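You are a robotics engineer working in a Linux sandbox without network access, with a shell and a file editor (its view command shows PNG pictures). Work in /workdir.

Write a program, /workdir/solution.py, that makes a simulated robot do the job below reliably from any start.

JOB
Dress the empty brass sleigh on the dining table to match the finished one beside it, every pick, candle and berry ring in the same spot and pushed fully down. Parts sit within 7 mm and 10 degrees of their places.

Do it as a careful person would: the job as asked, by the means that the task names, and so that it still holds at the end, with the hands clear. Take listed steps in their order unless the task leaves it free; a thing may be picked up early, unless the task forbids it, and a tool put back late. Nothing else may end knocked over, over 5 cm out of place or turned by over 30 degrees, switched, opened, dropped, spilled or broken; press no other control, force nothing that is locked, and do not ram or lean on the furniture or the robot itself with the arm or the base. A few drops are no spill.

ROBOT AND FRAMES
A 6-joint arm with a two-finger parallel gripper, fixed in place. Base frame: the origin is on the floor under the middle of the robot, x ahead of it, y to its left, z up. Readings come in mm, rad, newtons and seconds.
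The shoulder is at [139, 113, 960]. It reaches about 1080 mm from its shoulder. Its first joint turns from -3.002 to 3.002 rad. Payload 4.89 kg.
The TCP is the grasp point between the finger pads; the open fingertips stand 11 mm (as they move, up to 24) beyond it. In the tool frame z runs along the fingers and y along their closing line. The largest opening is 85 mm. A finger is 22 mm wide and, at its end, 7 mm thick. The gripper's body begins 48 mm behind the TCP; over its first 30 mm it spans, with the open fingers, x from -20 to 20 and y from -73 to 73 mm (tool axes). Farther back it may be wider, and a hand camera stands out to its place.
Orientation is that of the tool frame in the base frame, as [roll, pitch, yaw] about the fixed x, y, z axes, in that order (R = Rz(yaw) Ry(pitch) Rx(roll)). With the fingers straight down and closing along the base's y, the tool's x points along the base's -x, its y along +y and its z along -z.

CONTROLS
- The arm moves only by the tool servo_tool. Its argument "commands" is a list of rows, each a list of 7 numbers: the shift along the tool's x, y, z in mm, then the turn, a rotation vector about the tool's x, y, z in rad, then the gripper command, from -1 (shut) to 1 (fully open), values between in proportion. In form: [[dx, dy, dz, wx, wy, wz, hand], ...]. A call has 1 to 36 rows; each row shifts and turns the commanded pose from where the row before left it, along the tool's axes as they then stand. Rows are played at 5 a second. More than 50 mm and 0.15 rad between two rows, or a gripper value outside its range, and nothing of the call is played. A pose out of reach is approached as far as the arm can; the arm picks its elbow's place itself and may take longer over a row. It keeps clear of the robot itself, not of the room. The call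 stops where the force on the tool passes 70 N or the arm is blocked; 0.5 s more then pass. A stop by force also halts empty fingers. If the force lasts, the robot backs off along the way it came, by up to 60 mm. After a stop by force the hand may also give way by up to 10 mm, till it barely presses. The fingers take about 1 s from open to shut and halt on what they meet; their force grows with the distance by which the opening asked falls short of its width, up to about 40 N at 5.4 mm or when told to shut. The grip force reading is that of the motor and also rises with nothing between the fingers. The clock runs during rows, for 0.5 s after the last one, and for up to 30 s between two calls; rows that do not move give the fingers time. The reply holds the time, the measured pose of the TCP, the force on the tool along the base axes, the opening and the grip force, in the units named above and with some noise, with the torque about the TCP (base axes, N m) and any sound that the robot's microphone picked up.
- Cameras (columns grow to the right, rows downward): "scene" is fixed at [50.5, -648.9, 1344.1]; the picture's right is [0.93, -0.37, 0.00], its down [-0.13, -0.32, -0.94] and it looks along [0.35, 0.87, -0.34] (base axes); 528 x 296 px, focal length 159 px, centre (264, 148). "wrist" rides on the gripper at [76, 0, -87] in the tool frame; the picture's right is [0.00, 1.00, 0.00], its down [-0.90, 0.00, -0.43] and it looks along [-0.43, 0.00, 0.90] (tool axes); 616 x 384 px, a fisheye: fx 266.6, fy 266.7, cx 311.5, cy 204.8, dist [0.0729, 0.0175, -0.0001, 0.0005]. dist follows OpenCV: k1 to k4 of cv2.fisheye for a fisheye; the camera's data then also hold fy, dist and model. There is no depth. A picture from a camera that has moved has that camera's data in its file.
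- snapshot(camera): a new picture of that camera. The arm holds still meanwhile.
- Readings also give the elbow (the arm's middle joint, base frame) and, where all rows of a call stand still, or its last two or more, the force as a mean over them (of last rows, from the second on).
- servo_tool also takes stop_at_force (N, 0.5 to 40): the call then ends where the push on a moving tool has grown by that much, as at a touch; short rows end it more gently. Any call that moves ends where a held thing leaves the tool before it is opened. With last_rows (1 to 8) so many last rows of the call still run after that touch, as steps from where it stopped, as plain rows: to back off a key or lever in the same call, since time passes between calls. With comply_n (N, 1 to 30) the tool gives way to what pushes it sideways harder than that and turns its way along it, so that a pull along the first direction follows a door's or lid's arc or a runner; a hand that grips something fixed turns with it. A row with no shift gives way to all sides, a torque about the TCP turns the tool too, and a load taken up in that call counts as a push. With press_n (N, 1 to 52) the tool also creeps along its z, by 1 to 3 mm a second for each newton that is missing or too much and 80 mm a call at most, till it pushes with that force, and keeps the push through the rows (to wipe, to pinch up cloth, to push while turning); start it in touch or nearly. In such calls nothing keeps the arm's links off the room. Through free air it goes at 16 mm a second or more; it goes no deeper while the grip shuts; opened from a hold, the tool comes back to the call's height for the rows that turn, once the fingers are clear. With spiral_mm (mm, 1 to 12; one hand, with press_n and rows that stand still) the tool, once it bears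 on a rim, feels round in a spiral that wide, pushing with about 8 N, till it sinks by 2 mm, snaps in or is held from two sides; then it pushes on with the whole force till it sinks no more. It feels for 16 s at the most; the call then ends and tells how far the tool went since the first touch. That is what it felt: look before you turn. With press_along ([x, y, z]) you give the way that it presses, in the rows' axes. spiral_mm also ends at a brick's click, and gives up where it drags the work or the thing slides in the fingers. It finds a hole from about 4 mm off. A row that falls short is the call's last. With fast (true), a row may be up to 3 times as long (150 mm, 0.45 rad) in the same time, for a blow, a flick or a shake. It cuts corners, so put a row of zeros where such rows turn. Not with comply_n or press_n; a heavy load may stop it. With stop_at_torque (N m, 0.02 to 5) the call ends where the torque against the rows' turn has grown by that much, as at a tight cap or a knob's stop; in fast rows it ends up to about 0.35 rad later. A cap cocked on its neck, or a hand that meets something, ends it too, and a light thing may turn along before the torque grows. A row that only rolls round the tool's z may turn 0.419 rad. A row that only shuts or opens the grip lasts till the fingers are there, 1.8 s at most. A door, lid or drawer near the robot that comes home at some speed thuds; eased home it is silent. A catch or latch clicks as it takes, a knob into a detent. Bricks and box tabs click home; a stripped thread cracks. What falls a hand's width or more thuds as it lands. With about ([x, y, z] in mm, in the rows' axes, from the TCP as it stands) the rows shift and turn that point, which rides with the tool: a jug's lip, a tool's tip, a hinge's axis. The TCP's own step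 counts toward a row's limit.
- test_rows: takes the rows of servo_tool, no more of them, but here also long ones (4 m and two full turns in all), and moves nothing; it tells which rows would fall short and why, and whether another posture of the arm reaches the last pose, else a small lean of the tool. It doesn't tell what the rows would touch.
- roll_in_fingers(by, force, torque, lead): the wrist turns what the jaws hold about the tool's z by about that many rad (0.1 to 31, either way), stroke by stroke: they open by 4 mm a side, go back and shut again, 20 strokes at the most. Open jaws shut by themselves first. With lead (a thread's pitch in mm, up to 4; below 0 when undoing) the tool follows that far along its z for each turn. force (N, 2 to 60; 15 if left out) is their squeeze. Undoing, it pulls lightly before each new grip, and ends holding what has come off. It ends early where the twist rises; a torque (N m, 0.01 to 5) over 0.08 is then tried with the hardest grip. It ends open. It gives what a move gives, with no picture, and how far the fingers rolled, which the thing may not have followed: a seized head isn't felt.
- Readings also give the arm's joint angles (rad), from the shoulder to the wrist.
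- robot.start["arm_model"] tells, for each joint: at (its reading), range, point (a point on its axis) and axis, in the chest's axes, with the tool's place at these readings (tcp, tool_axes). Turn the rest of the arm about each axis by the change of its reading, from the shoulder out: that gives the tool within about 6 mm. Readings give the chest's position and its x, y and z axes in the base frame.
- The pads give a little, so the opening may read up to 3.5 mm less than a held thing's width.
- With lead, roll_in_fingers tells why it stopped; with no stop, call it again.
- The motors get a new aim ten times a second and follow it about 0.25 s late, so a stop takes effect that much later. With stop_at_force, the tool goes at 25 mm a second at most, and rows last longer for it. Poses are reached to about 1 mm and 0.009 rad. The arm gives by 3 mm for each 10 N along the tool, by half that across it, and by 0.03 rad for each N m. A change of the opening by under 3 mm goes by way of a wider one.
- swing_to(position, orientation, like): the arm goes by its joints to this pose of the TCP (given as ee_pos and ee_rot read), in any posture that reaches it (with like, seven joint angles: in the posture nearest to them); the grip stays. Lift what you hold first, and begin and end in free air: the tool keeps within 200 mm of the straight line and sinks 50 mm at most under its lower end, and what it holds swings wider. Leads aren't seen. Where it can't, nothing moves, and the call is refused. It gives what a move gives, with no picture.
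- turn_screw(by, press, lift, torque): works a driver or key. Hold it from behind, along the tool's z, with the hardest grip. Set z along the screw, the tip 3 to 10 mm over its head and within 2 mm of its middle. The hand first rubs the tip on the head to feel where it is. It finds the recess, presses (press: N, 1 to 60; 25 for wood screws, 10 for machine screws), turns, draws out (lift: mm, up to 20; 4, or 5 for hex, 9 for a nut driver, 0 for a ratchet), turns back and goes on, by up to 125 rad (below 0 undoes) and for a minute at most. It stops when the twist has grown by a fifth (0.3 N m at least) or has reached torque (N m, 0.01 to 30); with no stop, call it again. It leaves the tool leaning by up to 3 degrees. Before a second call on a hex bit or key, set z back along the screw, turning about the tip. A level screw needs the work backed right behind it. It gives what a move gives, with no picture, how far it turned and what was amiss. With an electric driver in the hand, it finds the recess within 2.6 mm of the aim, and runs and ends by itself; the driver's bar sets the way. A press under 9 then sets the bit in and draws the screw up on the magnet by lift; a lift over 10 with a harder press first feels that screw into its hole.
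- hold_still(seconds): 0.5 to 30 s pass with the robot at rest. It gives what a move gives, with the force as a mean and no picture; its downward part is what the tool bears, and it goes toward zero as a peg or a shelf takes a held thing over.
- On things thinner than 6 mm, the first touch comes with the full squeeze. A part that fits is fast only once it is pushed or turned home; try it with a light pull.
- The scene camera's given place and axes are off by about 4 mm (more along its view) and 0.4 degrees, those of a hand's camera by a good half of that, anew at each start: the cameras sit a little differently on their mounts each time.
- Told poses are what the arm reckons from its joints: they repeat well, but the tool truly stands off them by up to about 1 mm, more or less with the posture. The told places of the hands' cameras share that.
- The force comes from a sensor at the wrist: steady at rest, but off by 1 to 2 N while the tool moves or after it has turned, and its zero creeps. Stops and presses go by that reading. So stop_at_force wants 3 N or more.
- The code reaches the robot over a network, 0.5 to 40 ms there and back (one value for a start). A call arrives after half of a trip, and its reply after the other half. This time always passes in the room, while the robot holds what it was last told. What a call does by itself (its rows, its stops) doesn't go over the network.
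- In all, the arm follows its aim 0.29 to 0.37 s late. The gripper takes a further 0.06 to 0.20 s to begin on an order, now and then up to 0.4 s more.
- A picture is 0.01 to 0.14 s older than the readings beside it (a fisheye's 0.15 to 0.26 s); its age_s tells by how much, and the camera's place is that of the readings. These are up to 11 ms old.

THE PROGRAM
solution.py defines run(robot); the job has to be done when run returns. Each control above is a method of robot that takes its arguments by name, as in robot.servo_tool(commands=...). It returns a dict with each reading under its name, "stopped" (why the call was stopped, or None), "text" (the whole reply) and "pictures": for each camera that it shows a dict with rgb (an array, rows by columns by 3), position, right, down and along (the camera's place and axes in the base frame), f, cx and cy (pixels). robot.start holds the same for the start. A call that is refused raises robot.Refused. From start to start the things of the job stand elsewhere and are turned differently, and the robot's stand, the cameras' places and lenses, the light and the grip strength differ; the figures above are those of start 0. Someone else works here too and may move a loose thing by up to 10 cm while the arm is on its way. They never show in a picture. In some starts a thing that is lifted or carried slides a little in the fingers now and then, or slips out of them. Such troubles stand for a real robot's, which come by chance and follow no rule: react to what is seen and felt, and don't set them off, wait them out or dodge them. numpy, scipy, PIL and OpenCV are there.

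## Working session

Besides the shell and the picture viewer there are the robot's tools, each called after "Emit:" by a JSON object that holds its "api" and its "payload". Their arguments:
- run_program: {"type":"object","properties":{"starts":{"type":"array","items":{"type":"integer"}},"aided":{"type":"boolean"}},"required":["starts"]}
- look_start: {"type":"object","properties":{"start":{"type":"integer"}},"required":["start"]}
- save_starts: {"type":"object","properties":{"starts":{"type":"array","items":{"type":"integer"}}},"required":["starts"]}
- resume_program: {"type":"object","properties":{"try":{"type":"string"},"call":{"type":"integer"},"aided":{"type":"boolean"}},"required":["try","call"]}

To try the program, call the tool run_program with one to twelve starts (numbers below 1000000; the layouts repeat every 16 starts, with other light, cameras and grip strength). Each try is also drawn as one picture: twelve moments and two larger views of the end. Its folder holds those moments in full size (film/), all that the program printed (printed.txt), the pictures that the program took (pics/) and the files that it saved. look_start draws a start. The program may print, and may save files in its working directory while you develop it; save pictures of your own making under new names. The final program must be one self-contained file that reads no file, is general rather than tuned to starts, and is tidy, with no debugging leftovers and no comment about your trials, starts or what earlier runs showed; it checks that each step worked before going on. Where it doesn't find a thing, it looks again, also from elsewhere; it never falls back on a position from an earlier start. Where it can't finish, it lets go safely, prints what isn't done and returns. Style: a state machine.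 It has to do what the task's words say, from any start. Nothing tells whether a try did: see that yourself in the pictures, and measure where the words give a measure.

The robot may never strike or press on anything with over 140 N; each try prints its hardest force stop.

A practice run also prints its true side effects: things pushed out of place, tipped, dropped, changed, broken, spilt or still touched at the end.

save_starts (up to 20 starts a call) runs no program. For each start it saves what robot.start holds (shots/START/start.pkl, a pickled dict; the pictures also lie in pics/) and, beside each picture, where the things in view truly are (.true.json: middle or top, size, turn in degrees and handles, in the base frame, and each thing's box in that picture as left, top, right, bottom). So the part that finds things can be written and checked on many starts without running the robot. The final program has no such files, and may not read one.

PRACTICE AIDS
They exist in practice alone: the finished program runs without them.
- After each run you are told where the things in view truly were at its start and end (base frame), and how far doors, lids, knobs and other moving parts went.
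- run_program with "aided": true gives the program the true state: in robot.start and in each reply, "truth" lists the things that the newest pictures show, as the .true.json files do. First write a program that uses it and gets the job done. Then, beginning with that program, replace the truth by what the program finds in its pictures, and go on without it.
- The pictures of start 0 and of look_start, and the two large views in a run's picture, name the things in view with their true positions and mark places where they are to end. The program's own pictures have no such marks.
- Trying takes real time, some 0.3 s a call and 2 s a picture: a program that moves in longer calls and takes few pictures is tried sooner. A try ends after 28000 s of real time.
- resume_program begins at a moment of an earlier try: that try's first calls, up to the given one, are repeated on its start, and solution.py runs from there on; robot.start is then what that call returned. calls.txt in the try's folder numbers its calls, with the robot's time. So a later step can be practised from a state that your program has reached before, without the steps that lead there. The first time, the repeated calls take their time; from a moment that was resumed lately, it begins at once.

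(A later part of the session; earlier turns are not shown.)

```bash
cd /workdir && cat src/a_head.py src/c_hand.py && cat mk.sh ed.py xl.py x3.py dev.py x7.py
```

```text
"""Dress the empty brass sleigh so that it matches the finished one beside it.

Lengths are in mm and in the base frame, angles in degrees, forces in newtons.
"""
from collections import Counter
from contextlib import suppress
from copy import copy
from dataclasses import dataclass, field
from itertools import product

import cv2
import numpy as np
from scipy.ndimage import binary_fill_holes, gaussian_filter, label
from scipy.optimize import least_squares, linear_sum_assignment, minimize
from scipy.spatial.transform import Rotation

UP = np.array([0.0, 0.0, 1.0])
SHOULDER = np.array([60.0, 0.0, 960.0])  # where the axes of the first two joints cross

# Heights of the table, the racks and the sleigh's foam.
TABLE = 760.0
RACK_FLOOR = 765.3
RACK_TOP = 788.0
FOAM = 823.0
HOLE_MOUTH = 821.7
HOLE_FLOOR = 798.0

# The holes in the sleigh's own frame: x across it, y toward its tall back.
HOLES = np.array(list(product((-28.0, 28.0), np.arange(-120.0, 121.0, 48.0))))
EYELET_RADIUS = 5.5
BORE_RADIUS = 3.0
STEM_RADIUS = 2.8


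@dataclass(frozen=True)
class Kind:
    """A sort of part. Heights count from its foot, the lower end of its axis."""
    name: str
    count: int
    colour: str
    outline: tuple  # pairs of height and radius
    grip: float  # height at which the TCP holds it
    width: float  # opening that holds it there
    mouth: float = HOLE_MOUTH  # where its foot meets what takes it
    seat: float = HOLE_FLOOR  # where its foot is when it is fully down
    lag: float = 0.0  # how far beyond the TCP the fingers cross its axis
    facing: bool = False  # whether its turn shows
    coloured: tuple = None  # outline of what has its colour, if that is not all of its head

    @property
    def hover(self):
        """A height for the TCP at which the fingers are clear of it."""
        return max(self.grip + 45, self.outline[-1][0] + 35)

    @property
    def hold(self):
        """The height at which the pads bear on it."""
        return min(self.grip - 10, self.outline[-1][0] - 5)

    @property
    def waist(self):
        """The middle of its widest stretch."""
        widest = max(r for _, r in self.outline)
        return np.mean([h for h, r in self.outline if r == widest])

    def tcp(self, foot, rotation):
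        """Where the TCP holds it as it stands."""
        return foot + self.grip * UP - self.lag * at(rotation[:, 2], 0)

    def slices(self, step=4.0, seen=False):
        """Heights and radii of the whole part, or of what shows in its colour."""
        heights, radii = zip(*(seen and self.coloured or self.outline))
        levels = np.union1d(heights, np.arange(heights[0], heights[-1], step))
        radii = np.interp(levels, heights, radii)
        keep = radii > (3 if seen and self.colour != "gold" else 0)
        return levels[keep], radii[keep]


BALL = ((0, 3), (31, 3), (33, 6), (35, 10), (41, 15.6), (50, 18), (59, 15.6), (65, 10), (68, 3.5))
CUP = Kind("candle cup", 2, "gold", ((0, 3), (24, 3), (25, 13.5), (49, 13.5)), 54, 27,
           coloured=((29, 13), (50, 13)))
TAPER = Kind("taper", 2, "blue", ((0, 9), (98, 9), (108, 3.1)), 85, 18, mouth=847, seat=827)
TAPER_END = Kind("taper's end", 0, "blue", ((3, 8.7), (24, 8.7)), 0, 0)
RING = Kind("berry ring", 2, "wreath", ((0, 18), (10, 18)), 26, 36, mouth=935, seat=847, lag=9)
SPIKE = Kind("berry spike", 2, "gold", ((0, 3), (55, 3), (56, 8.5), (140, 8.5)), 135, 18)
FIR = Kind("fir", 2, "grey", ((0, 3), (47, 3), (58, 18), (75, 20), (110, 20), (135, 14), (153, 8)), 116, 39,
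           coloured=((48, 6), (60, 16), (75, 19), (105, 17), (130, 11), (135, 6), (153, 4)))
REINDEER = Kind("reindeer", 1, "gold", ((0, 3), (24, 3), (25, 15), (60, 18), (95, 17)), 72, 35, facing=True,
                coloured=((0, 3), (24, 3), (25, 14.5), (34, 14.5)))
REINDEER_BODY = Kind("reindeer's body", 0, "silver", ((0, 3), (24, 3), (25, 14), (64, 14)), 0, 0)
CONE = Kind("cone", 1, "brown", ((0, 3), (29, 3), (40, 14), (52, 17), (65, 14), (77, 6)), 62, 35, lag=10)
BLUE_BALL = Kind("blue ball", 1, "blue", BALL, 60, 36, lag=12)
GOLD_BALL = Kind("gold ball", 1, "gold", BALL, 60, 36, lag=12)
POINSETTIA = Kind("poinsettia", 2, "petal", ((0, 3), (48, 3), (52, 22.5), (64, 22.5)), 68, 45, lag=10,
                  facing=True, coloured=((55, 18), (61, 18), (64, 8)))

# Within a row, what needs room for the fingers goes in before its neighbours.
ORDER = (CUP, TAPER, RING, SPIKE, FIR, REINDEER, CONE, BLUE_BALL, GOLD_BALL, POINSETTIA)

# The slots of the two racks in their own frames: x away from the robot, y to its left.
RAIL = np.array([(0, y) for y in np.linspace(167, -167, 6)])
BLOCK = np.array([(-75, 40), (-75, -40), (0, 75), (0, 0), (0, -75), (75, 75), (75, 0), (75, -75)], float)
RACK_HALVES = ((96, 96), (26, 188))  # half the length and width of the block and of the rail


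@dataclass(eq=False)
class Part:
    kind: Kind
    foot: np.ndarray
    hidden: float = TABLE  # the height below which it does not show
    yaw: float = 0.0
    axis: np.ndarray = field(default_factory=UP.copy)
    rack: int = None  # set while it stands in a rack
    hole: int = None  # set once it is in the sleigh
    askew: float = 0.0  # how far it is turned there from facing as the sleigh does
    fallen: bool = False
    refusals: int = 0  # how often no way to it was found

    @property
    def head(self):
        return self.foot + self.kind.waist * self.axis


# ---------------------------------------------------------------- the arm

class Hand:
    """The gripper and its camera, moved along straight lines in the base frame."""

    def __init__(self, robot):
        self.robot = robot
        self.reply = robot.start
        self.command = 1.0
        self.calibration = None

    @property
    def position(self):
        return np.array(self.reply["ee_pos"], float)

    @property
    def rotation(self):
        return Rotation.from_euler("xyz", self.reply["ee_rot"]).as_matrix()

    @property
    def pose(self):
        return self.position, self.rotation

    @property
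    def opening(self):
        return self.reply["opening"]

    def play(self, steps, **options):
        """Run steps of shift and turn; True unless something stopped them."""
        rows = [[*map(float, step), self.command] for step in steps]
        for first in range(0, len(rows), 36):
            self.reply = self.robot.servo_tool(commands=rows[first:first + 36], **options)
            if self.reply["stopped"]:
                return False
        return True

    def move(self, position, rotation=None, pace=35.0, rest=0, **options):
        """Go to a pose at so many mm a row, then rest for some rows."""
        poses = path(self.pose, (position, self.rotation if rotation is None else rotation), pace, 0.12)
        steps = [[*(now.T @ (there - here)), *Rotation.from_matrix(now.T @ then).as_rotvec()]
                 for (here, now), (there, then) in zip(poses, poses[1:])]
        return self.play(steps + [[0] * 6] * rest, **options)

    def grip(self, width):
        self.command = float(np.clip(width / 42.5 - 1, -1, 1))
        self.play([[0] * 6] * 3)

    def load(self):
        """The weight that the tool bears, as a mean over a short rest."""
        self.reply = self.robot.hold_still(seconds=0.8)
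        return -self.reply["wrist_force"][2]

    def calibrate(self, views, wood):
        """Learn the camera's true place from views with open fingers."""
        self.calibration = camera_shift(views), wood
        for view in views:
            view.calibrate(*self.calibration)

    def look(self):
        view = View(self.robot.snapshot(camera="wrist")["pictures"]["wrist"], self.opening)
        return view.calibrate(*self.calibration) if self.calibration else view


#!/bin/bash
cat src/*.py "$@" > solution.py; python3 -c "import ast;ast.parse(open('solution.py').read())"
def sub(f,a,b,n=1):
    f='/workdir/src/'+f; s=open(f).read(); assert s.count(a)==n,(a,s.count(a)); open(f,'w').write(s.replace(a,b))
def between(f,a,b,new):
    f='/workdir/src/'+f; s=open(f).read(); i=s.index(a); j=s.index(b,i) if b else len(s); open(f,'w').write(s[:i]+new+s[j:])
RESUME='031_start204'; AT=(301,'carry'); LIMIT=50; WATCH=('cone','sleigh')
def _wrap(name, fmt):
    f = globals()[name]
    def g(*a, **k):
        r = f(*a, **k); who = sys._getframe(1).f_code.co_name
        m = fmt(who, a, r)
        if m: note(name, who, *m)
        return r
    globals()[name] = g
_wrap('sight_part', lambda w, a, r: w in ('locate', 'verify', 'shows', 'take', 'see_foot') and (a[1].name, r[0], r[1], 'off', apart(r[1], a[2])))
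_wrap('find_tip', lambda w, a, r: ('exp', a[1], 'hole', a[2], 'seen', r))
_wrap('fit_fallen', lambda w, a, r: (a[1].name, float(r[0]), 'head', r[1].head, 'axis', r[1].axis))
_wrap('grasps', lambda w, a, r: (len(r), [(g.tilt, g.final) for g in r[:6]], *((r[0].pose[0], r[0].pose[1][:, 2], r[0].pose[1][:, 1], r[0].contact) if r else ())))
_wrap('resting_pose', lambda w, a, r: (None,) if r is None else (r[0], r[1][:, 2], 'axis', r[1] @ a[1][1]))
_wrap('find_rings', lambda w, a, r: (np.array(r),))
_wrap('petals_turn', lambda w, a, r: (float(r),))
_wrap('share_out', lambda w, a, r: ([(p.kind.name, round(s, 2)) for p, s in r],))
import io, inspect as _inspect
class _P(pickle.Pickler):
    def persistent_id(s, o):
        if isinstance(o, Kind) or (isinstance(o, type) and o.__name__ in ('Part', 'Frame', 'View', 'Grasp')): return next(k for k, v in globals().items() if v is o)
class _U(pickle.Unpickler):
    def persistent_load(s, k): return globals()[k]
def freeze(o): b = io.BytesIO(); _P(b).dump(o); return b.getvalue()
def thaw(b): return _U(io.BytesIO(b)).load()
STATES = []
class Dev(Job):
    COMMON = 'survey choose locate twist grasp carry align insert release verify inspect'.split()
def _state(name):
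    def g(s, *a, **k):
        r = s.hand.robot
        if sys._getframe(1).f_code.co_name == 'run':
            d = {k: v for k, v in s.__dict__.items() if k not in ('hand', 'before', 'survey')}
            STATES.append((r.n, name, freeze((d, s.hand.command, s.hand.calibration, {k: v for k, v in s.hand.reply.items() if k not in ('pictures', 'truth')}))))
        if name != 'choose': note('STATE', name, s.part and s.part.kind.name, s.hole, 'tries', s.tries, *(('tilt', s.tilt, 'lean', s.lean, 'held', s.held[0]) if s.held and name in ('insert', 'carry', 'release') else ()), '@', r.n)
        if name not in Dev.COMMON and s.events[-1:] != [e := name[:4] + (':' + s.part.kind.name[-5:] if s.part and name != 'search' else '')]: s.events.append(e)
        if name == 'insert' and s.tries: s.misses += 1
        if name == 'retrieve' and r.truth:
            T = {t['name'] + str(np.round(t['centre'], -1)): t for d in r.shots[-15:] for t in d['truth'] if np.linalg.norm(t['centre'] - s.part.head) < 60 and t.get('tilt', 0) > 5}
            note('TRUE', [(t['name'], t['centre'], t['tilt']) for t in T.values()], 'fit', s.part.foot + s.part.axis * s.part.kind.outline[-1][0] / 2, np.degrees(np.arccos(s.part.axis[2])))
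        if r.n > s.limit: raise KeyboardInterrupt
        return getattr(Job, name)(s, *a, **k)
    setattr(Dev, name, g)
_names = list(Job.__dict__); _HELP = 'add_rings read_pattern take_stock see_foot make_room feel_foot set_down'.split()
for _n in _names[_names.index('survey'):]:
    if callable(Job.__dict__[_n]) and _n not in _HELP: _state(_n)
RESUME = AT = None; LIMIT = 1100
def run(robot):
    r = Logged(robot); j = Dev(r); j.events = []; j.misses = 0
    if RESUME:
        before, saved = pickle.load(open(f'/workdir/runs/{RESUME}/states.pkl', 'rb'))
        n, name, blob = [x for x in saved if (x[0] == AT[0] and x[1] == AT[1] if AT else abs(thaw(x[2])[3]['t'] - robot.start['t']) < 0.6)][0]
        d, j.hand.command, j.hand.calibration, j.hand.reply = thaw(blob); j.__dict__.update(d); r.n = n; r.last = j.hand.reply = robot.start if 'ee_pos' in robot.start else j.hand.reply; name = AT[2] if AT and AT[2:] else name
        j.before = [v.calibrate(*j.hand.calibration) for v in thaw(before)]; j.events = []; j.misses = 0
        j.survey = lambda: getattr(j, name); note('RESUMED', n, name)
    j.limit = r.n + LIMIT; j.setup() if hasattr(j, 'setup') else 0
    try: j.run(); builtins.print('done', [(k.name, h) for k, h in j.undone()], ' '.join(j.events), 'misses', j.misses, 't', r.last['t'])
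    except (Exception, KeyboardInterrupt) as e:
        import traceback; note(traceback.format_exc()); builtins.print('FAILED', repr(e), j.part and j.part.kind.name, len(j.undone()), ' '.join(j.events))
    r.save()
    for v in j.before: v.colours = None
    pickle.dump((freeze(j.before), STATES), open('states.pkl', 'wb'))


# ======== development overlay
import pickle, sys, builtins
LOG = open('log.txt', 'w')
def note(*a): builtins.print(*[np.round(x, 2).tolist() if isinstance(x, np.ndarray) else round(x, 2) if isinstance(x, float) else x for x in a], file=LOG, flush=True)
print = note
WATCH = ()
class Logged:
    SKIP = ('t','ee_pos','ee_rot','wrist_force','wrist_torque','opening','grip_force','joint angles','elbow','chest position','chest axes',"joints allow a turn about the tool's z of")
    def __init__(s, robot):
        s.robot = robot; s.start = robot.start; s.Refused = robot.Refused; s.shots = []; s.n = 0; s.truth = robot.start.get('truth'); s.last = robot.start
    def who(s):
        f = sys._getframe(2); names = []
        while f and f.f_code.co_name != 'run':
            if f.f_code.co_name not in ('play', 'move', 'look', '<listcomp>', 'call'): names.append(f.f_code.co_name)
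            f = f.f_back
        return '<'.join(names[:2])
    def __getattr__(s, name):
        def call(**k):
            r = getattr(s.robot, name)(**k); s.n += 1
            if name == 'test_rows': note('  #', s.n, r['text']); return r
            extra = [l for l in r['text'].split('\n') if l.split(':')[0] not in s.SKIP]
            note('  #', s.n, s.who(), 't', r['t'], r['ee_pos'], r['ee_rot'], 'F', r['wrist_force'], 'T', r['wrist_torque'], 'w', r['opening'], r['grip_force'], r['stopped'] or '', extra or ''); s.last = r
            return r
        return call
    def snapshot(s, camera):
        r = s.robot.snapshot(camera=camera); s.n += 1; d = dict(r['pictures'][camera]); s.truth = r.get('truth')
        d.update(tag=s.who(), truth=s.truth, opening=s.last['opening'], call=s.n); note('  pic', len(s.shots), d['tag'], *[(t['name'], np.round(t['centre'],1).tolist(), t.get('tilt'), t['yaw']) for t in s.truth or [] if WATCH and any(w in t['name'] for w in WATCH)]); s.shots.append(d)
        return r
    def things(s, name): return [t for t in s.truth if t['name'] == name]
    def save(s): pickle.dump(s.shots, open('shots.pkl', 'wb'))
# let go of some parts somewhere on their way
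RNG=np.random.default_rng()
def _setup(s):
    s.todo=list(RNG.choice(['berry spike','fir','reindeer','cone','blue ball','gold ball','poinsettia','berry ring','taper','candle cup'],NDROP,replace=False)); note('TODO',s.todo)
NDROP=3
_carry=Dev.carry
def _drop(s):
    h=s.hand; k=s.part.kind
    if k.name not in s.todo or (k.count==2 and sum(q is k for q,_ in s.undone())==2 and RNG.random()<.5): return _carry(s)
    s.todo.remove(k.name)
    rotation = attitude(s.place_yaw, s.tilt)
    end = s.sleigh.place(HOLES[s.hole], s.hover_height() + 14) - rotation @ s.held[0], rotation
    balls=np.vstack([hand_balls(h.opening), part_balls(k,*s.held)])
    poses=[h.pose]+route(balls,h.pose,end,s.obstacles(s.part))
    fine=[p for a,b in zip(poses,poses[1:]) for p in path(a,b,30,.12)[1:]]
    n=RNG.integers(0,len(fine)-1); rows=[]; now=h.pose
    for i,p in enumerate(fine[:n+1]):
        rows.append([*(now[1].T@(p[0]-now[0])),*Rotation.from_matrix(now[1].T@p[1]).as_rotvec(),-1 if i<n else (k.width+8)/42.5-1]); now=p
    h.reply=h.robot.servo_tool(commands=[[float(x) for x in r] for r in rows]); h.grip(k.width+8)
    note('INJECT',k.name,h.position,n,len(fine)); h.move(h.position+20*UP)
    return s.dropped
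Dev.setup=_setup; Dev.carry=_drop
```

```bash
cd /workdir && sed -n 296,365p src/j_job.py && cat src/d_foam.py
```

```text
        eyelets = {i: find_eyelet(overhead[1], hole, 6) for i, hole in enumerate(sleigh.place(HOLES, FOAM))}
        eyelets = {i: point for i, point in eyelets.items() if point is not None}
        if len(eyelets) < 8:
            return self.survey
        self.sleigh = fit_frame(HOLES[list(eyelets)], np.array(list(eyelets.values())), sleigh)
        self.racks, model = find_racks(wide, sleigh), find_model(wide[1:], sleigh)
        of_racks = self.look_round(self.racks[0][0].origin, BLOCK_LOOKS)
        of_racks += self.look_round(self.racks[1][0].origin, RAIL_LOOKS)
        of_model = self.look_round(model.origin, CLOSE_LOOKS)
        self.before = wide + overhead + of_racks + of_model
        hand.calibrate(self.before, table_colour(wide))
        if not (self.read_pattern(wide[1:] + of_model, model) and self.take_stock(wide[:2] + of_racks)):
            return self.survey
        self.add_rings(self.before, 0.25)
        self.stock = list(self.parts)
        return self.choose

    def add_rings(self, views, least):
        rings = find_rings(views[1:3] + views[-4:], [self.sleigh, self.model], least)
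        self.parts += [Part(RING, foot) for foot in rings[:self.lost(RING)]]

    def read_pattern(self, views, model):
        """Plan the work after the finished sleigh, far row first; True if all of it shows."""
        levels = {k: (k.seat, 857 if k is TAPER else FOAM) for k in ORDER if k not in (CUP, RING)}
        # Its end walls look like golden parts, so it may have been found one hole too far along.
        frames = [face_right_way(views, Frame(model.place((0, y), 0), model.yaw)) for y in (-48, 0, 48)]
        self.model, pattern = max(((frame, share_out(views[1:], frame.place(HOLES, 0), levels)) for frame in frames),
                                  key=lambda fit: sum(score for _, score in fit[1]))
        self.card = card_blocks(views, self.model)
        self.plan = [(kind, hole) for hole, (part, _) in enumerate(pattern)
                     for kind in ((CUP, TAPER, RING) if part.kind is TAPER else (part.kind,))]
        far_side = np.sign(turn(self.sleigh.yaw)[0, 0])
        self.plan.sort(key=lambda step: (-far_side * HOLES[step[1], 0], ORDER.index(step[0])))
        return min(score for _, score in pattern) > 0.22

    def take_stock(self, views):
        """See which part stands in which slot of the racks; True if all of them show."""
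        stock = share_out(views, np.concatenate([frame.place(slots, 0) for frame, slots in self.racks]),
                          {k: (RACK_FLOOR, RACK_TOP) for k in ORDER if k is not RING})
        self.parts = []
        for rack, found in enumerate((stock[:len(BLOCK)], stock[len(BLOCK):])):
            frame, slots = self.racks[rack]
            frame = fit_frame(slots, np.array([p.foot for p, _ in found]), frame)
            self.racks[rack] = frame, slots
            self.parts += [Part(p.kind, p.foot, RACK_TOP, frame.yaw, rack=rack) for p, _ in found]
        return min(score for _, score in stock) > 0.22

    def choose(self):
        """Take up the first step that is not done, not given up and has its support in place."""
        undone = self.undone()
        for kind, hole in undone:
            support = {TAPER: CUP, RING: TAPER}.get(kind)
            if self.attempts[kind, hole] < ATTEMPTS and (support, hole) not in undone:
                free = [p for p in self.parts if p.kind is kind and p.hole is None]
                self.attempts[kind, hole] += 1 if free else 3
                if not free:
                    return self.search
                # A fallen part may lie in the way, so it comes first, till it has proved hard to get.
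                hard = self.attempts[kind] > 3
                self.part, self.hole = min(free, key=lambda p: (p.fallen == hard, p.refusals, sum(p.foot[:2]))), hole
                return self.retrieve if self.part.fallen else self.locate
        return self.inspect

    def search(self):
        """Look over the whole table again for whatever has been moved or has fallen."""
        self.rise()
        views = [self.look_from(view.tcp, view.rotation) for view in self.before]
        of_racks = views[:2] + views[8:12]
        self.follow_sleigh(views[3:7])
        self.follow_racks(of_racks)
# ---------------------------------------------------------------- seeing against the foam

def marks_on_foam(view, points, step):
    """+1 where something small and dark covers the foam, -1 on bare foam, 0 off it."""
    colour = view.sample(points)
    ground = cv2.morphologyEx(cv2.GaussianBlur(colour, (0, 0), 1 / step), cv2.MORPH_CLOSE, disc(int(16 / step) | 1)) + 1
    white = np.percentile(view.rgb[..., 2], 99)
    foam = (ground[..., 2] > 0.35 * white) & (ground[..., 2] > 0.68 * ground[..., 0])
    return np.clip((0.68 - colour[..., 2] / ground[..., 2]) / 0.15, -1, 1) * foam


def match(marks, depth, band):
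    """Score, up to 1, of a shape given as the depth of each point inside its outline."""
    kernel = (np.clip(2 * depth, -1, 1) * (abs(depth) < band)).astype(np.float32)
    return cv2.filter2D(marks, -1, kernel / abs(kernel).sum(), borderType=cv2.BORDER_CONSTANT)


def eyelet_scores(marks, step):
    radius = apart(patch(np.zeros(3), (9, 9), step), np.zeros(3))
    return match(marks, EYELET_RADIUS - radius, 3)


def find_eyelet(view, expected, within=8.0):
    """The middle of the eyelet near a place, or None. Where glare hides its ring, its dark bore tells."""
    step = 0.25
    points = patch(at(expected, FOAM), (within + 12, within + 12), step)
    red, radius = view.sample(points)[..., 0], apart(patch(np.zeros(3), (6, 6), step), np.zeros(3))
    score = eyelet_scores(marks_on_foam(view, points, step), step)
    score += match(1 - 2 * red / (np.percentile(red, 90) + 1), BORE_RADIUS - radius, 1.5)
    score[apart(points, expected) > within] = -1
    return points[peak(score)] if score.max() > 0.55 else None


def find_tip(view, expected, eyelet, within=(30, 11)):
    """The point of a stem held over the foam at a known height, or None."""
    step = 0.25
    shadow = view.slide(expected, FOAM)
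    sight = shadow - view.origin
    slope = -sight[2] / apart(shadow, view.origin)
    points = patch(shadow, np.add(within, 12), step, bearing(sight))
    marks = marks_on_foam(view, points, step)
    marks[apart(points, eyelet) < EYELET_RADIUS + 1] = 0
    cell = patch(np.zeros(3), (10, 7), step)
    scale = (view.origin[2] - FOAM) / (view.origin[2] - expected[2])
    depth = np.max([scale * min(STEM_RADIUS, 0.8 + 0.55 * h) - apart(cell, [scale * h / slope, 0])
                    for h in np.arange(0, 30, 0.5)], axis=0)
    score = match(marks, depth, 3)
    score[~Frame(shadow, bearing(sight)).covers(points, within)] = -1
    return view.slide(points[peak(score)], expected[2]) if score.max() > 0.4 else None


@dataclass
class Frame:
    """The place and turn of a sleigh or a rack."""
    origin: np.ndarray
    yaw: float

    def place(self, local, z):
        local = np.asarray(local, float)
        level = self.origin[:2] + local @ turn(self.yaw)[:2, :2].T
        return np.concatenate([level, np.broadcast_to(z, local.shape[:-1])[..., None]], axis=-1)

    def local(self, points):
        return (points - self.origin) @ turn(self.yaw)[:, :2]

    def covers(self, points, half):
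        return np.all(abs(self.local(points)) < half, axis=-1)


def fit_layout(scores, points, step, layout, yaws):
    """The frame that puts a layout's spots on the best scores of their maps."""
    best = (-np.inf, None)
    for yaw in yaws:
        total = 0
        for score, (x, y) in zip(scores, layout @ turn(yaw)[:2, :2].T / step):
            total = total + cv2.warpAffine(score, np.float32([[1, 0, -y], [0, 1, -x]]), score.shape[::-1])
        if total.max() / len(layout) > best[0]:
            best = (total.max() / len(layout), Frame(points[peak(total)], yaw))
    return best
```

```bash
cd /workdir && cat src/b_geo.py src/e_plan.py
```

```text
# ---------------------------------------------------------------- geometry

def turn(yaw):
    """Rotation about the vertical."""
    return Rotation.from_euler("z", yaw, degrees=True).as_matrix()


def attitude(yaw, tilt):
    """Tool rotation with level pads whose fingers lean by tilt toward yaw."""
    lean = Rotation.from_euler("y", -tilt, degrees=True).as_matrix()
    return turn(yaw) @ lean @ np.diag([-1.0, 1.0, -1.0])


def bearing(vector):
    return np.degrees(np.arctan2(vector[1], vector[0]))


def at(point, z):
    return np.array([point[0], point[1], z], float)


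def apart(a, b):
    """Level distance."""
    return np.linalg.norm(np.asarray(a)[..., :2] - np.asarray(b)[..., :2], axis=-1)


def posture(position, rotation):
    """For a tool pose: the wrist's middle, the forearm's end, and the angle of the last joint."""
    wrist = position - 242 * rotation[:, 2]
    out = wrist - SHOULDER
    swing = np.radians(bearing(out)) - np.arcsin(min(1, 134 / np.hypot(*out[:2])))
    side = np.array([-np.sin(swing), np.cos(swing), 0])
    link = np.cross(rotation[:, 2], side)
    return wrist, wrist - 100 * link / np.linalg.norm(link) - 134 * side, bearing(link @ rotation * (-1, 1, 0))


def in_reach(position, rotation, spare=12.0):
    _, forearm, roll = posture(position, rotation)
    return np.linalg.norm(forearm - SHOULDER) < 817 - spare and abs(roll) < 172 - spare / 2


def path(start, end, pace, turn_pace):
    """Poses from one to another, so many mm and rad apart, that keep the last joint within its range."""
    old, new = start[1][:, 2], end[1][:, 2]
    normal = np.cross(old, new)
    lean = normal * np.arctan2(np.linalg.norm(normal), old @ new) / (np.linalg.norm(normal) + 1e-12)
    roll = bearing(end[1][:, 0] @ Rotation.from_rotvec(lean).as_matrix() @ start[1])
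    roll += 360 * round((posture(*end)[2] - posture(*start)[2] - roll) / 360)
    way, swing = end[0] - start[0], np.hypot(np.linalg.norm(lean), np.radians(roll))
    return [(start[0] + share * way, Rotation.from_rotvec(share * lean).as_matrix() @ start[1] @ turn(share * roll))
            for share in np.linspace(0, 1, 2 + int(max(np.linalg.norm(way) / pace, swing / turn_pace)))]


def ramp(value, low, high):
    return np.clip((value - low) / (high - low), 0, 1)


def disc(size):
    return cv2.getStructuringElement(cv2.MORPH_ELLIPSE, (size, size))


def true_edge(mask, rgb):
    """The mask, grown to where the colour is halfway between that inside and that outside it."""
    rgb = rgb.astype(np.float32)
    inside, outside = mask > 0.9, cv2.dilate(mask, np.ones((7, 7))) < 0.1
    fore, back = (cv2.blur(rgb * zone[..., None], (9, 9)) / (cv2.blur(np.float32(zone), (9, 9))[..., None] + 1e-6)
                  for zone in (inside, outside))
    share = ((rgb - back) * (fore - back)).sum(axis=-1) / (((fore - back) ** 2).sum(axis=-1) + 100)
    rim = ~inside & (cv2.dilate(np.uint8(inside), np.ones((5, 5))) > 0)
    return np.where(rim, np.clip(share, mask, 1), mask)


def colour_classes(rgb, wood):
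    """How much each pixel looks like each material, from 0 to 1."""
    logs = np.log((cv2.GaussianBlur(rgb.astype(np.float32), (0, 0), 0.6) + 8) / (wood + 8)).astype(np.float32)
    light, red, blue = logs[..., 1], logs[..., 0] - logs[..., 1], logs[..., 2] - logs[..., 1]
    neutral = ramp(blue, 0.1, 0.2) * ramp(blue, 0.6, 0.45) * ramp(red, -0.03, -0.1)
    green = ramp(red, -0.1, -0.2) * ramp(blue, 0.18, 0.1) * ramp(light, 0.1, -0.05)
    berry = ramp(red, 0.2, 0.35) * ramp(blue, -0.25, -0.1)
    return {
        "gold": ramp(blue, -0.1, -0.25),
        "petal": ramp(blue, -0.15, -0.8) * ramp(red, 0.16, 0.08),
        "blue": true_edge(ramp(blue, 0.45, 0.65), rgb),
        "brown": ramp(light, -0.7, -1.0) * ramp(red, -0.08, 0.0) * ramp(blue, -0.05, 0.05) * ramp(blue, 0.45, 0.3),
        "grey": neutral * ramp(light, 0.15, -0.1),
        "silver": neutral,
        "wreath": np.maximum(green, berry),
    }


class View:
    """A picture of the wrist camera and the means to measure in it."""

    MOUNT = np.array([75.85, 0.0, -87.6])
    AXES = np.array([[0, 1, 0], [-0.9032, 0, -0.4293], [-0.4293, 0, 0.9032]])

    def __init__(self, picture, opening):
        self.rgb = picture["rgb"]
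        self.opening = opening
        self.axes = Rotation.from_matrix(
            [picture["right"], picture["down"], picture["along"]]).as_matrix()
        self.rotation = self.axes.T @ self.AXES
        self.tcp = picture["position"] - self.rotation @ self.MOUNT
        self.origin = np.array(picture["position"], float)
        self.focal = np.array([picture["f"], picture["fy"]])
        self.centre = np.array([picture["cx"], picture["cy"]])
        self.dist = picture["dist"]
        self.colours = None

    def calibrate(self, shift, wood):
        """Correct the camera's place, and sort the pixels by colour relative to the table's."""
        self.origin = self.tcp + self.rotation @ (self.MOUNT + shift)
        self.colours = colour_classes(self.rgb, wood)
        hand = hand_balls(self.opening)[:, :3]
        free = np.ones(self.rgb.shape[:2], np.uint8)
        for side in (-1, 1):
            finger = hand[(side * hand[:, 1] > 0) & (hand[:, 2] > -76) & (abs(hand[:, 0]) < 21)]
            knuckle = [(x, side * y, z) for x in (-19, 19) for y, z in ((7, -70), (self.opening / 2, -28))]
            for piece in (finger[finger[:, 2] > -30], np.vstack([finger[finger[:, 2] < -15], knuckle])):
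                pixels = self.project(self.tcp + piece @ self.rotation.T).round().astype(np.int32)
                cv2.fillConvexPoly(free, cv2.convexHull(pixels), 0)
        self.colours["free"] = free.astype(np.float32)
        for name in self.colours:
            self.colours[name] *= free
        return self

    def bend(self, angle):
        return angle * np.polyval([*self.dist[::-1], 1], angle ** 2)

    def project(self, points):
        local = (points - self.origin) @ self.axes.T
        radius = np.hypot(local[..., 0], local[..., 1]) + 1e-9
        bent = self.bend(np.arctan2(radius, local[..., 2]))
        return self.centre + self.focal * local[..., :2] * (bent / radius)[..., None]

    def rays(self):
        """The line of sight of every pixel."""
        level = (np.dstack(np.meshgrid(*map(np.arange, self.rgb.shape[1::-1]))) - self.centre) / self.focal
        bent, angles = np.linalg.norm(level, axis=-1) + 1e-9, np.linspace(0, 1.6, 100)
        angle = np.interp(bent, self.bend(angles), angles)
        return np.dstack([level * (np.sin(angle) / bent)[..., None], np.cos(angle)]) @ self.axes

    def sample(self, points, image=None):
        """The image at a two-dimensional array of points in space."""
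        pixels = self.project(points).astype(np.float32)
        image = self.rgb if image is None else image
        return cv2.remap(image.astype(np.float32), pixels, None, cv2.INTER_LINEAR)

    def slide(self, point, z):
        """Where the line of sight through a point passes a height."""
        sight = point - self.origin
        return self.origin + sight * (z - self.origin[2]) / sight[2]


def patch(centre, half, step, yaw=0.0):
    """A level grid of points; its rows advance along yaw, its columns to the left."""
    ahead, left = (np.arange(-round(h / step), round(h / step) + 1) * step for h in half)
    axes = turn(yaw)
    return centre + ahead[:, None, None] * axes[:, 0] + left[None, :, None] * axes[:, 1]


def peak(score):
    return np.unravel_index(np.argmax(score), score.shape)


def table_colour(views):
    points = patch(np.array([800, -250, TABLE]), (130, 550), 6)
    pixels = np.concatenate([view.sample(points).reshape(-1, 3) for view in views]) + 1
    red, blue = pixels[:, 0] / pixels[:, 1], pixels[:, 2] / pixels[:, 1]
    return np.median(pixels[(abs(red - 1.27) < 0.15) & (abs(blue - 0.67) < 0.11)], axis=0)


def camera_shift(views):
    """How far the camera sits off its told place, from the open fingers' outline."""
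    steady = np.percentile([v.rgb[..., 0] for v in views], 70, axis=0)
    view = views[0]
    applied = view.rotation.T @ (view.origin - view.tcp) - View.MOUNT
    flanks = [([-11, s * 42.5, z], [0, -s, 0], [0, 0, 1])
              for s in (-1, 1) for z in (-14, -10, -6, -2)]
    ends = [([9, s * y, 9.3], [0, 0, 1], [0, 1, 0]) for s in (-1, 1) for y in (45, 46, 47, 48)]
    edge, outward, along = np.transpose(np.array(flanks + ends, float), (1, 0, 2))
    shift = np.zeros(3)
    for reach in (9, 2):
        steps = np.arange(-reach, reach, 0.1)
        probes = (edge - shift)[:, None] + steps[:, None] * outward[:, None]
        rise = np.gradient(view.sample(view.tcp + (probes + applied) @ view.rotation.T, steady), axis=1)
        seen = probes[np.arange(len(edge)), cv2.blur(rise, (9, 1)).argmax(axis=1)]
        normals = np.cross(seen - View.MOUNT, along)
        normals /= np.linalg.norm(normals, axis=1, keepdims=True)
        shift = least_squares(lambda s: ((edge - s - seen) * normals).sum(axis=1), shift,
                              loss="cauchy", f_scale=0.3).x
    return shift


# ---------------------------------------------------------------- keeping clear
# Obstacles are upright blocks with rounded corners. What moves is a set of
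# balls (x, y, z, radius) in the tool frame.

def block(middle, top, radius=0, half=(0, 0), yaw=0):
    return middle[0], middle[1], top, radius, *half, np.cos(np.radians(yaw)), np.sin(np.radians(yaw))


def part_blocks(kind, foot, axis=UP, spare=0):
    levels, radii = kind.slices()
    centres, lying = foot + levels[:, None] * axis, np.hypot(*axis[:2])
    shown = slice(radii.argmax() if lying < 0.1 and axis[2] > 0 else 0, None)
    return [block(centre, centre[2] + lying * r, r + spare) for centre, r in zip(centres[shown], radii[shown])]


def sleigh_blocks(frame):
    def rim(y):
        return 827 + (58 if y > 0 else 28) * max(0, (abs(y) - 90) / 88) ** 2

    def wall(y):
        return 825 + (rim(np.sign(y) * 178) - 825) * (abs(y) - 148) / 30

    pieces = [(0, 0, HOLE_MOUTH - 1, (56, 178))] + [(x, 0, rim(0), (0, 90)) for x in (-56, 56)]
    for end in (-1, 1):
        pieces += [(x, end * y, rim(end * y), (0, 1)) for x in (-56, 56) for y in np.linspace(98, 178, 9)]
        pieces += [(0, end * y, wall(end * y), (52, 1)) for y in (154, 162, 170, 178)]
    return [block(frame.place((x, y), 0), top, 4, half, frame.yaw) for x, y, top, half in pieces]


def hand_balls(width):
    """The outside of the fingers, the palm, the camera and the plug at an opening."""
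    y = width / 2
    z = np.sqrt(57.1 ** 2 - (y - 5.7) ** 2) - 77.5
    corners = np.array([(11, y, z + 45), (11, y + 7.5, z + 45), (11, y + 7.5, z + 37), (8, y + 13, z + 35),
                        (13.5, y + 31.5, z - 3), (19.5, y + 33, z - 12), (19.5, min(y + 40, 73), -75)])
    edge = np.concatenate([np.linspace(a, b, 2 + int(np.linalg.norm(b - a) / 9))
                           for a, b in zip(corners, corners[1:])])
    fingers = np.concatenate([edge * (sx, sy, 1) for sx in (-1, 0, 1) for sy in (-1, 1)])
    around = np.radians(np.arange(0, 360, 30))
    palm = [(rx * np.cos(a), ry * np.sin(a), depth) for a in around for rx, ry, depth in
            ((21, 42, -65), (26, 42, -85), (34, 41, -100), (39, 39, -112), (40, 40, -135), (45, 45, -160),
             (55, 55, -210))]
    camera = [(x, side, depth) for side in (-15, 0, 15) for x, depth in
              ((52, -103), (63, -89), (75, -82), (86, -75), (95, -86), (103, -98), (78, -118))]
    plug = list(product((-40, -57), (-19, 0, 19), (-79, -100, -120)))
    points = np.unique(np.concatenate([fingers, palm, camera, plug]), axis=0)
    return np.c_[points, np.zeros(len(points))]


def part_balls(kind, foot, axis):
    levels, radii = kind.slices(12)
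    return np.c_[foot + levels[:, None] * axis, radii]


def arm_balls(pose):
    """The wrist and the forearm's end."""
    return np.c_[(np.array(posture(*pose)[:2]) - pose[0]) @ pose[1], (55, 60)]


def level_gaps(points, blocks):
    """The level distance of every point from every block; negative inside."""
    x, y, _, radius, half_x, half_y, cos, sin = blocks.T
    dx, dy = points[:, :1] - x, points[:, 1:2] - y
    u, v = abs(dx * cos + dy * sin) - half_x, abs(dy * cos - dx * sin) - half_y
    return np.hypot(np.maximum(u, 0), np.maximum(v, 0)) + np.minimum(np.maximum(u, v), 0) - radius


def near(blocks, point, within):
    return blocks[level_gaps(point[None], blocks)[0] < within]


def gaps(balls, pose, blocks):
    """Level and vertical gaps between every ball and every block."""
    points = pose[0] + balls[:, :3] @ pose[1].T
    return level_gaps(points, blocks) - balls[:, 3:], points[:, 2:] - balls[:, 3:] - blocks[:, 2]


def clearance(balls, pose, blocks):
    level, vertical = gaps(balls, pose, blocks)
    outside = np.hypot(np.maximum(level, 0), np.maximum(vertical, 0))
    return np.min(outside + np.minimum(np.maximum(level, vertical), 0), initial=100)


def safe_height(balls, start, end, blocks, margin):
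    """The lowest TCP height for a level move between two poses."""
    height = TABLE
    for position, rotation in path(start, end, margin + 4, (margin + 4) / 120):
        for body, close in ((balls, near(blocks, position, 260)), (arm_balls((position, rotation)), blocks)):
            level, vertical = gaps(body, (at(position, 0), rotation), close)
            height = max(height, margin - np.min(vertical[level < margin], initial=0))
    return height


def route(balls, start, end, blocks, cruise=TABLE):
    """Poses that lead over all blocks: out of a tight place, across, and into the next."""
    def drawn_back(pose, by):
        return pose[0] - by * turn(bearing(pose[0]))[:, 0], pose[1]

    floor = min(start[0][2], end[0][2])
    for out, into in sorted(product((0, 70, 140), repeat=2), key=sum):
        stops = [start, drawn_back(start, out), drawn_back(end, into), end]
        poses = []
        for a, b, margin, lowest, used in zip(stops, stops[1:], (5, 14, 5), (floor, cruise, floor), (out, True, into)):
            if used:
                z = max(safe_height(balls, a, b, blocks, margin), floor, lowest)
                poses += [(at(a[0], z), a[1]), (at(b[0], z), b[1])]
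        if all(in_reach(*pose, spare=4) or np.linalg.norm(pose[0] - start[0]) < 3 for pose in poses):
            return poses + [end]
    return None
```

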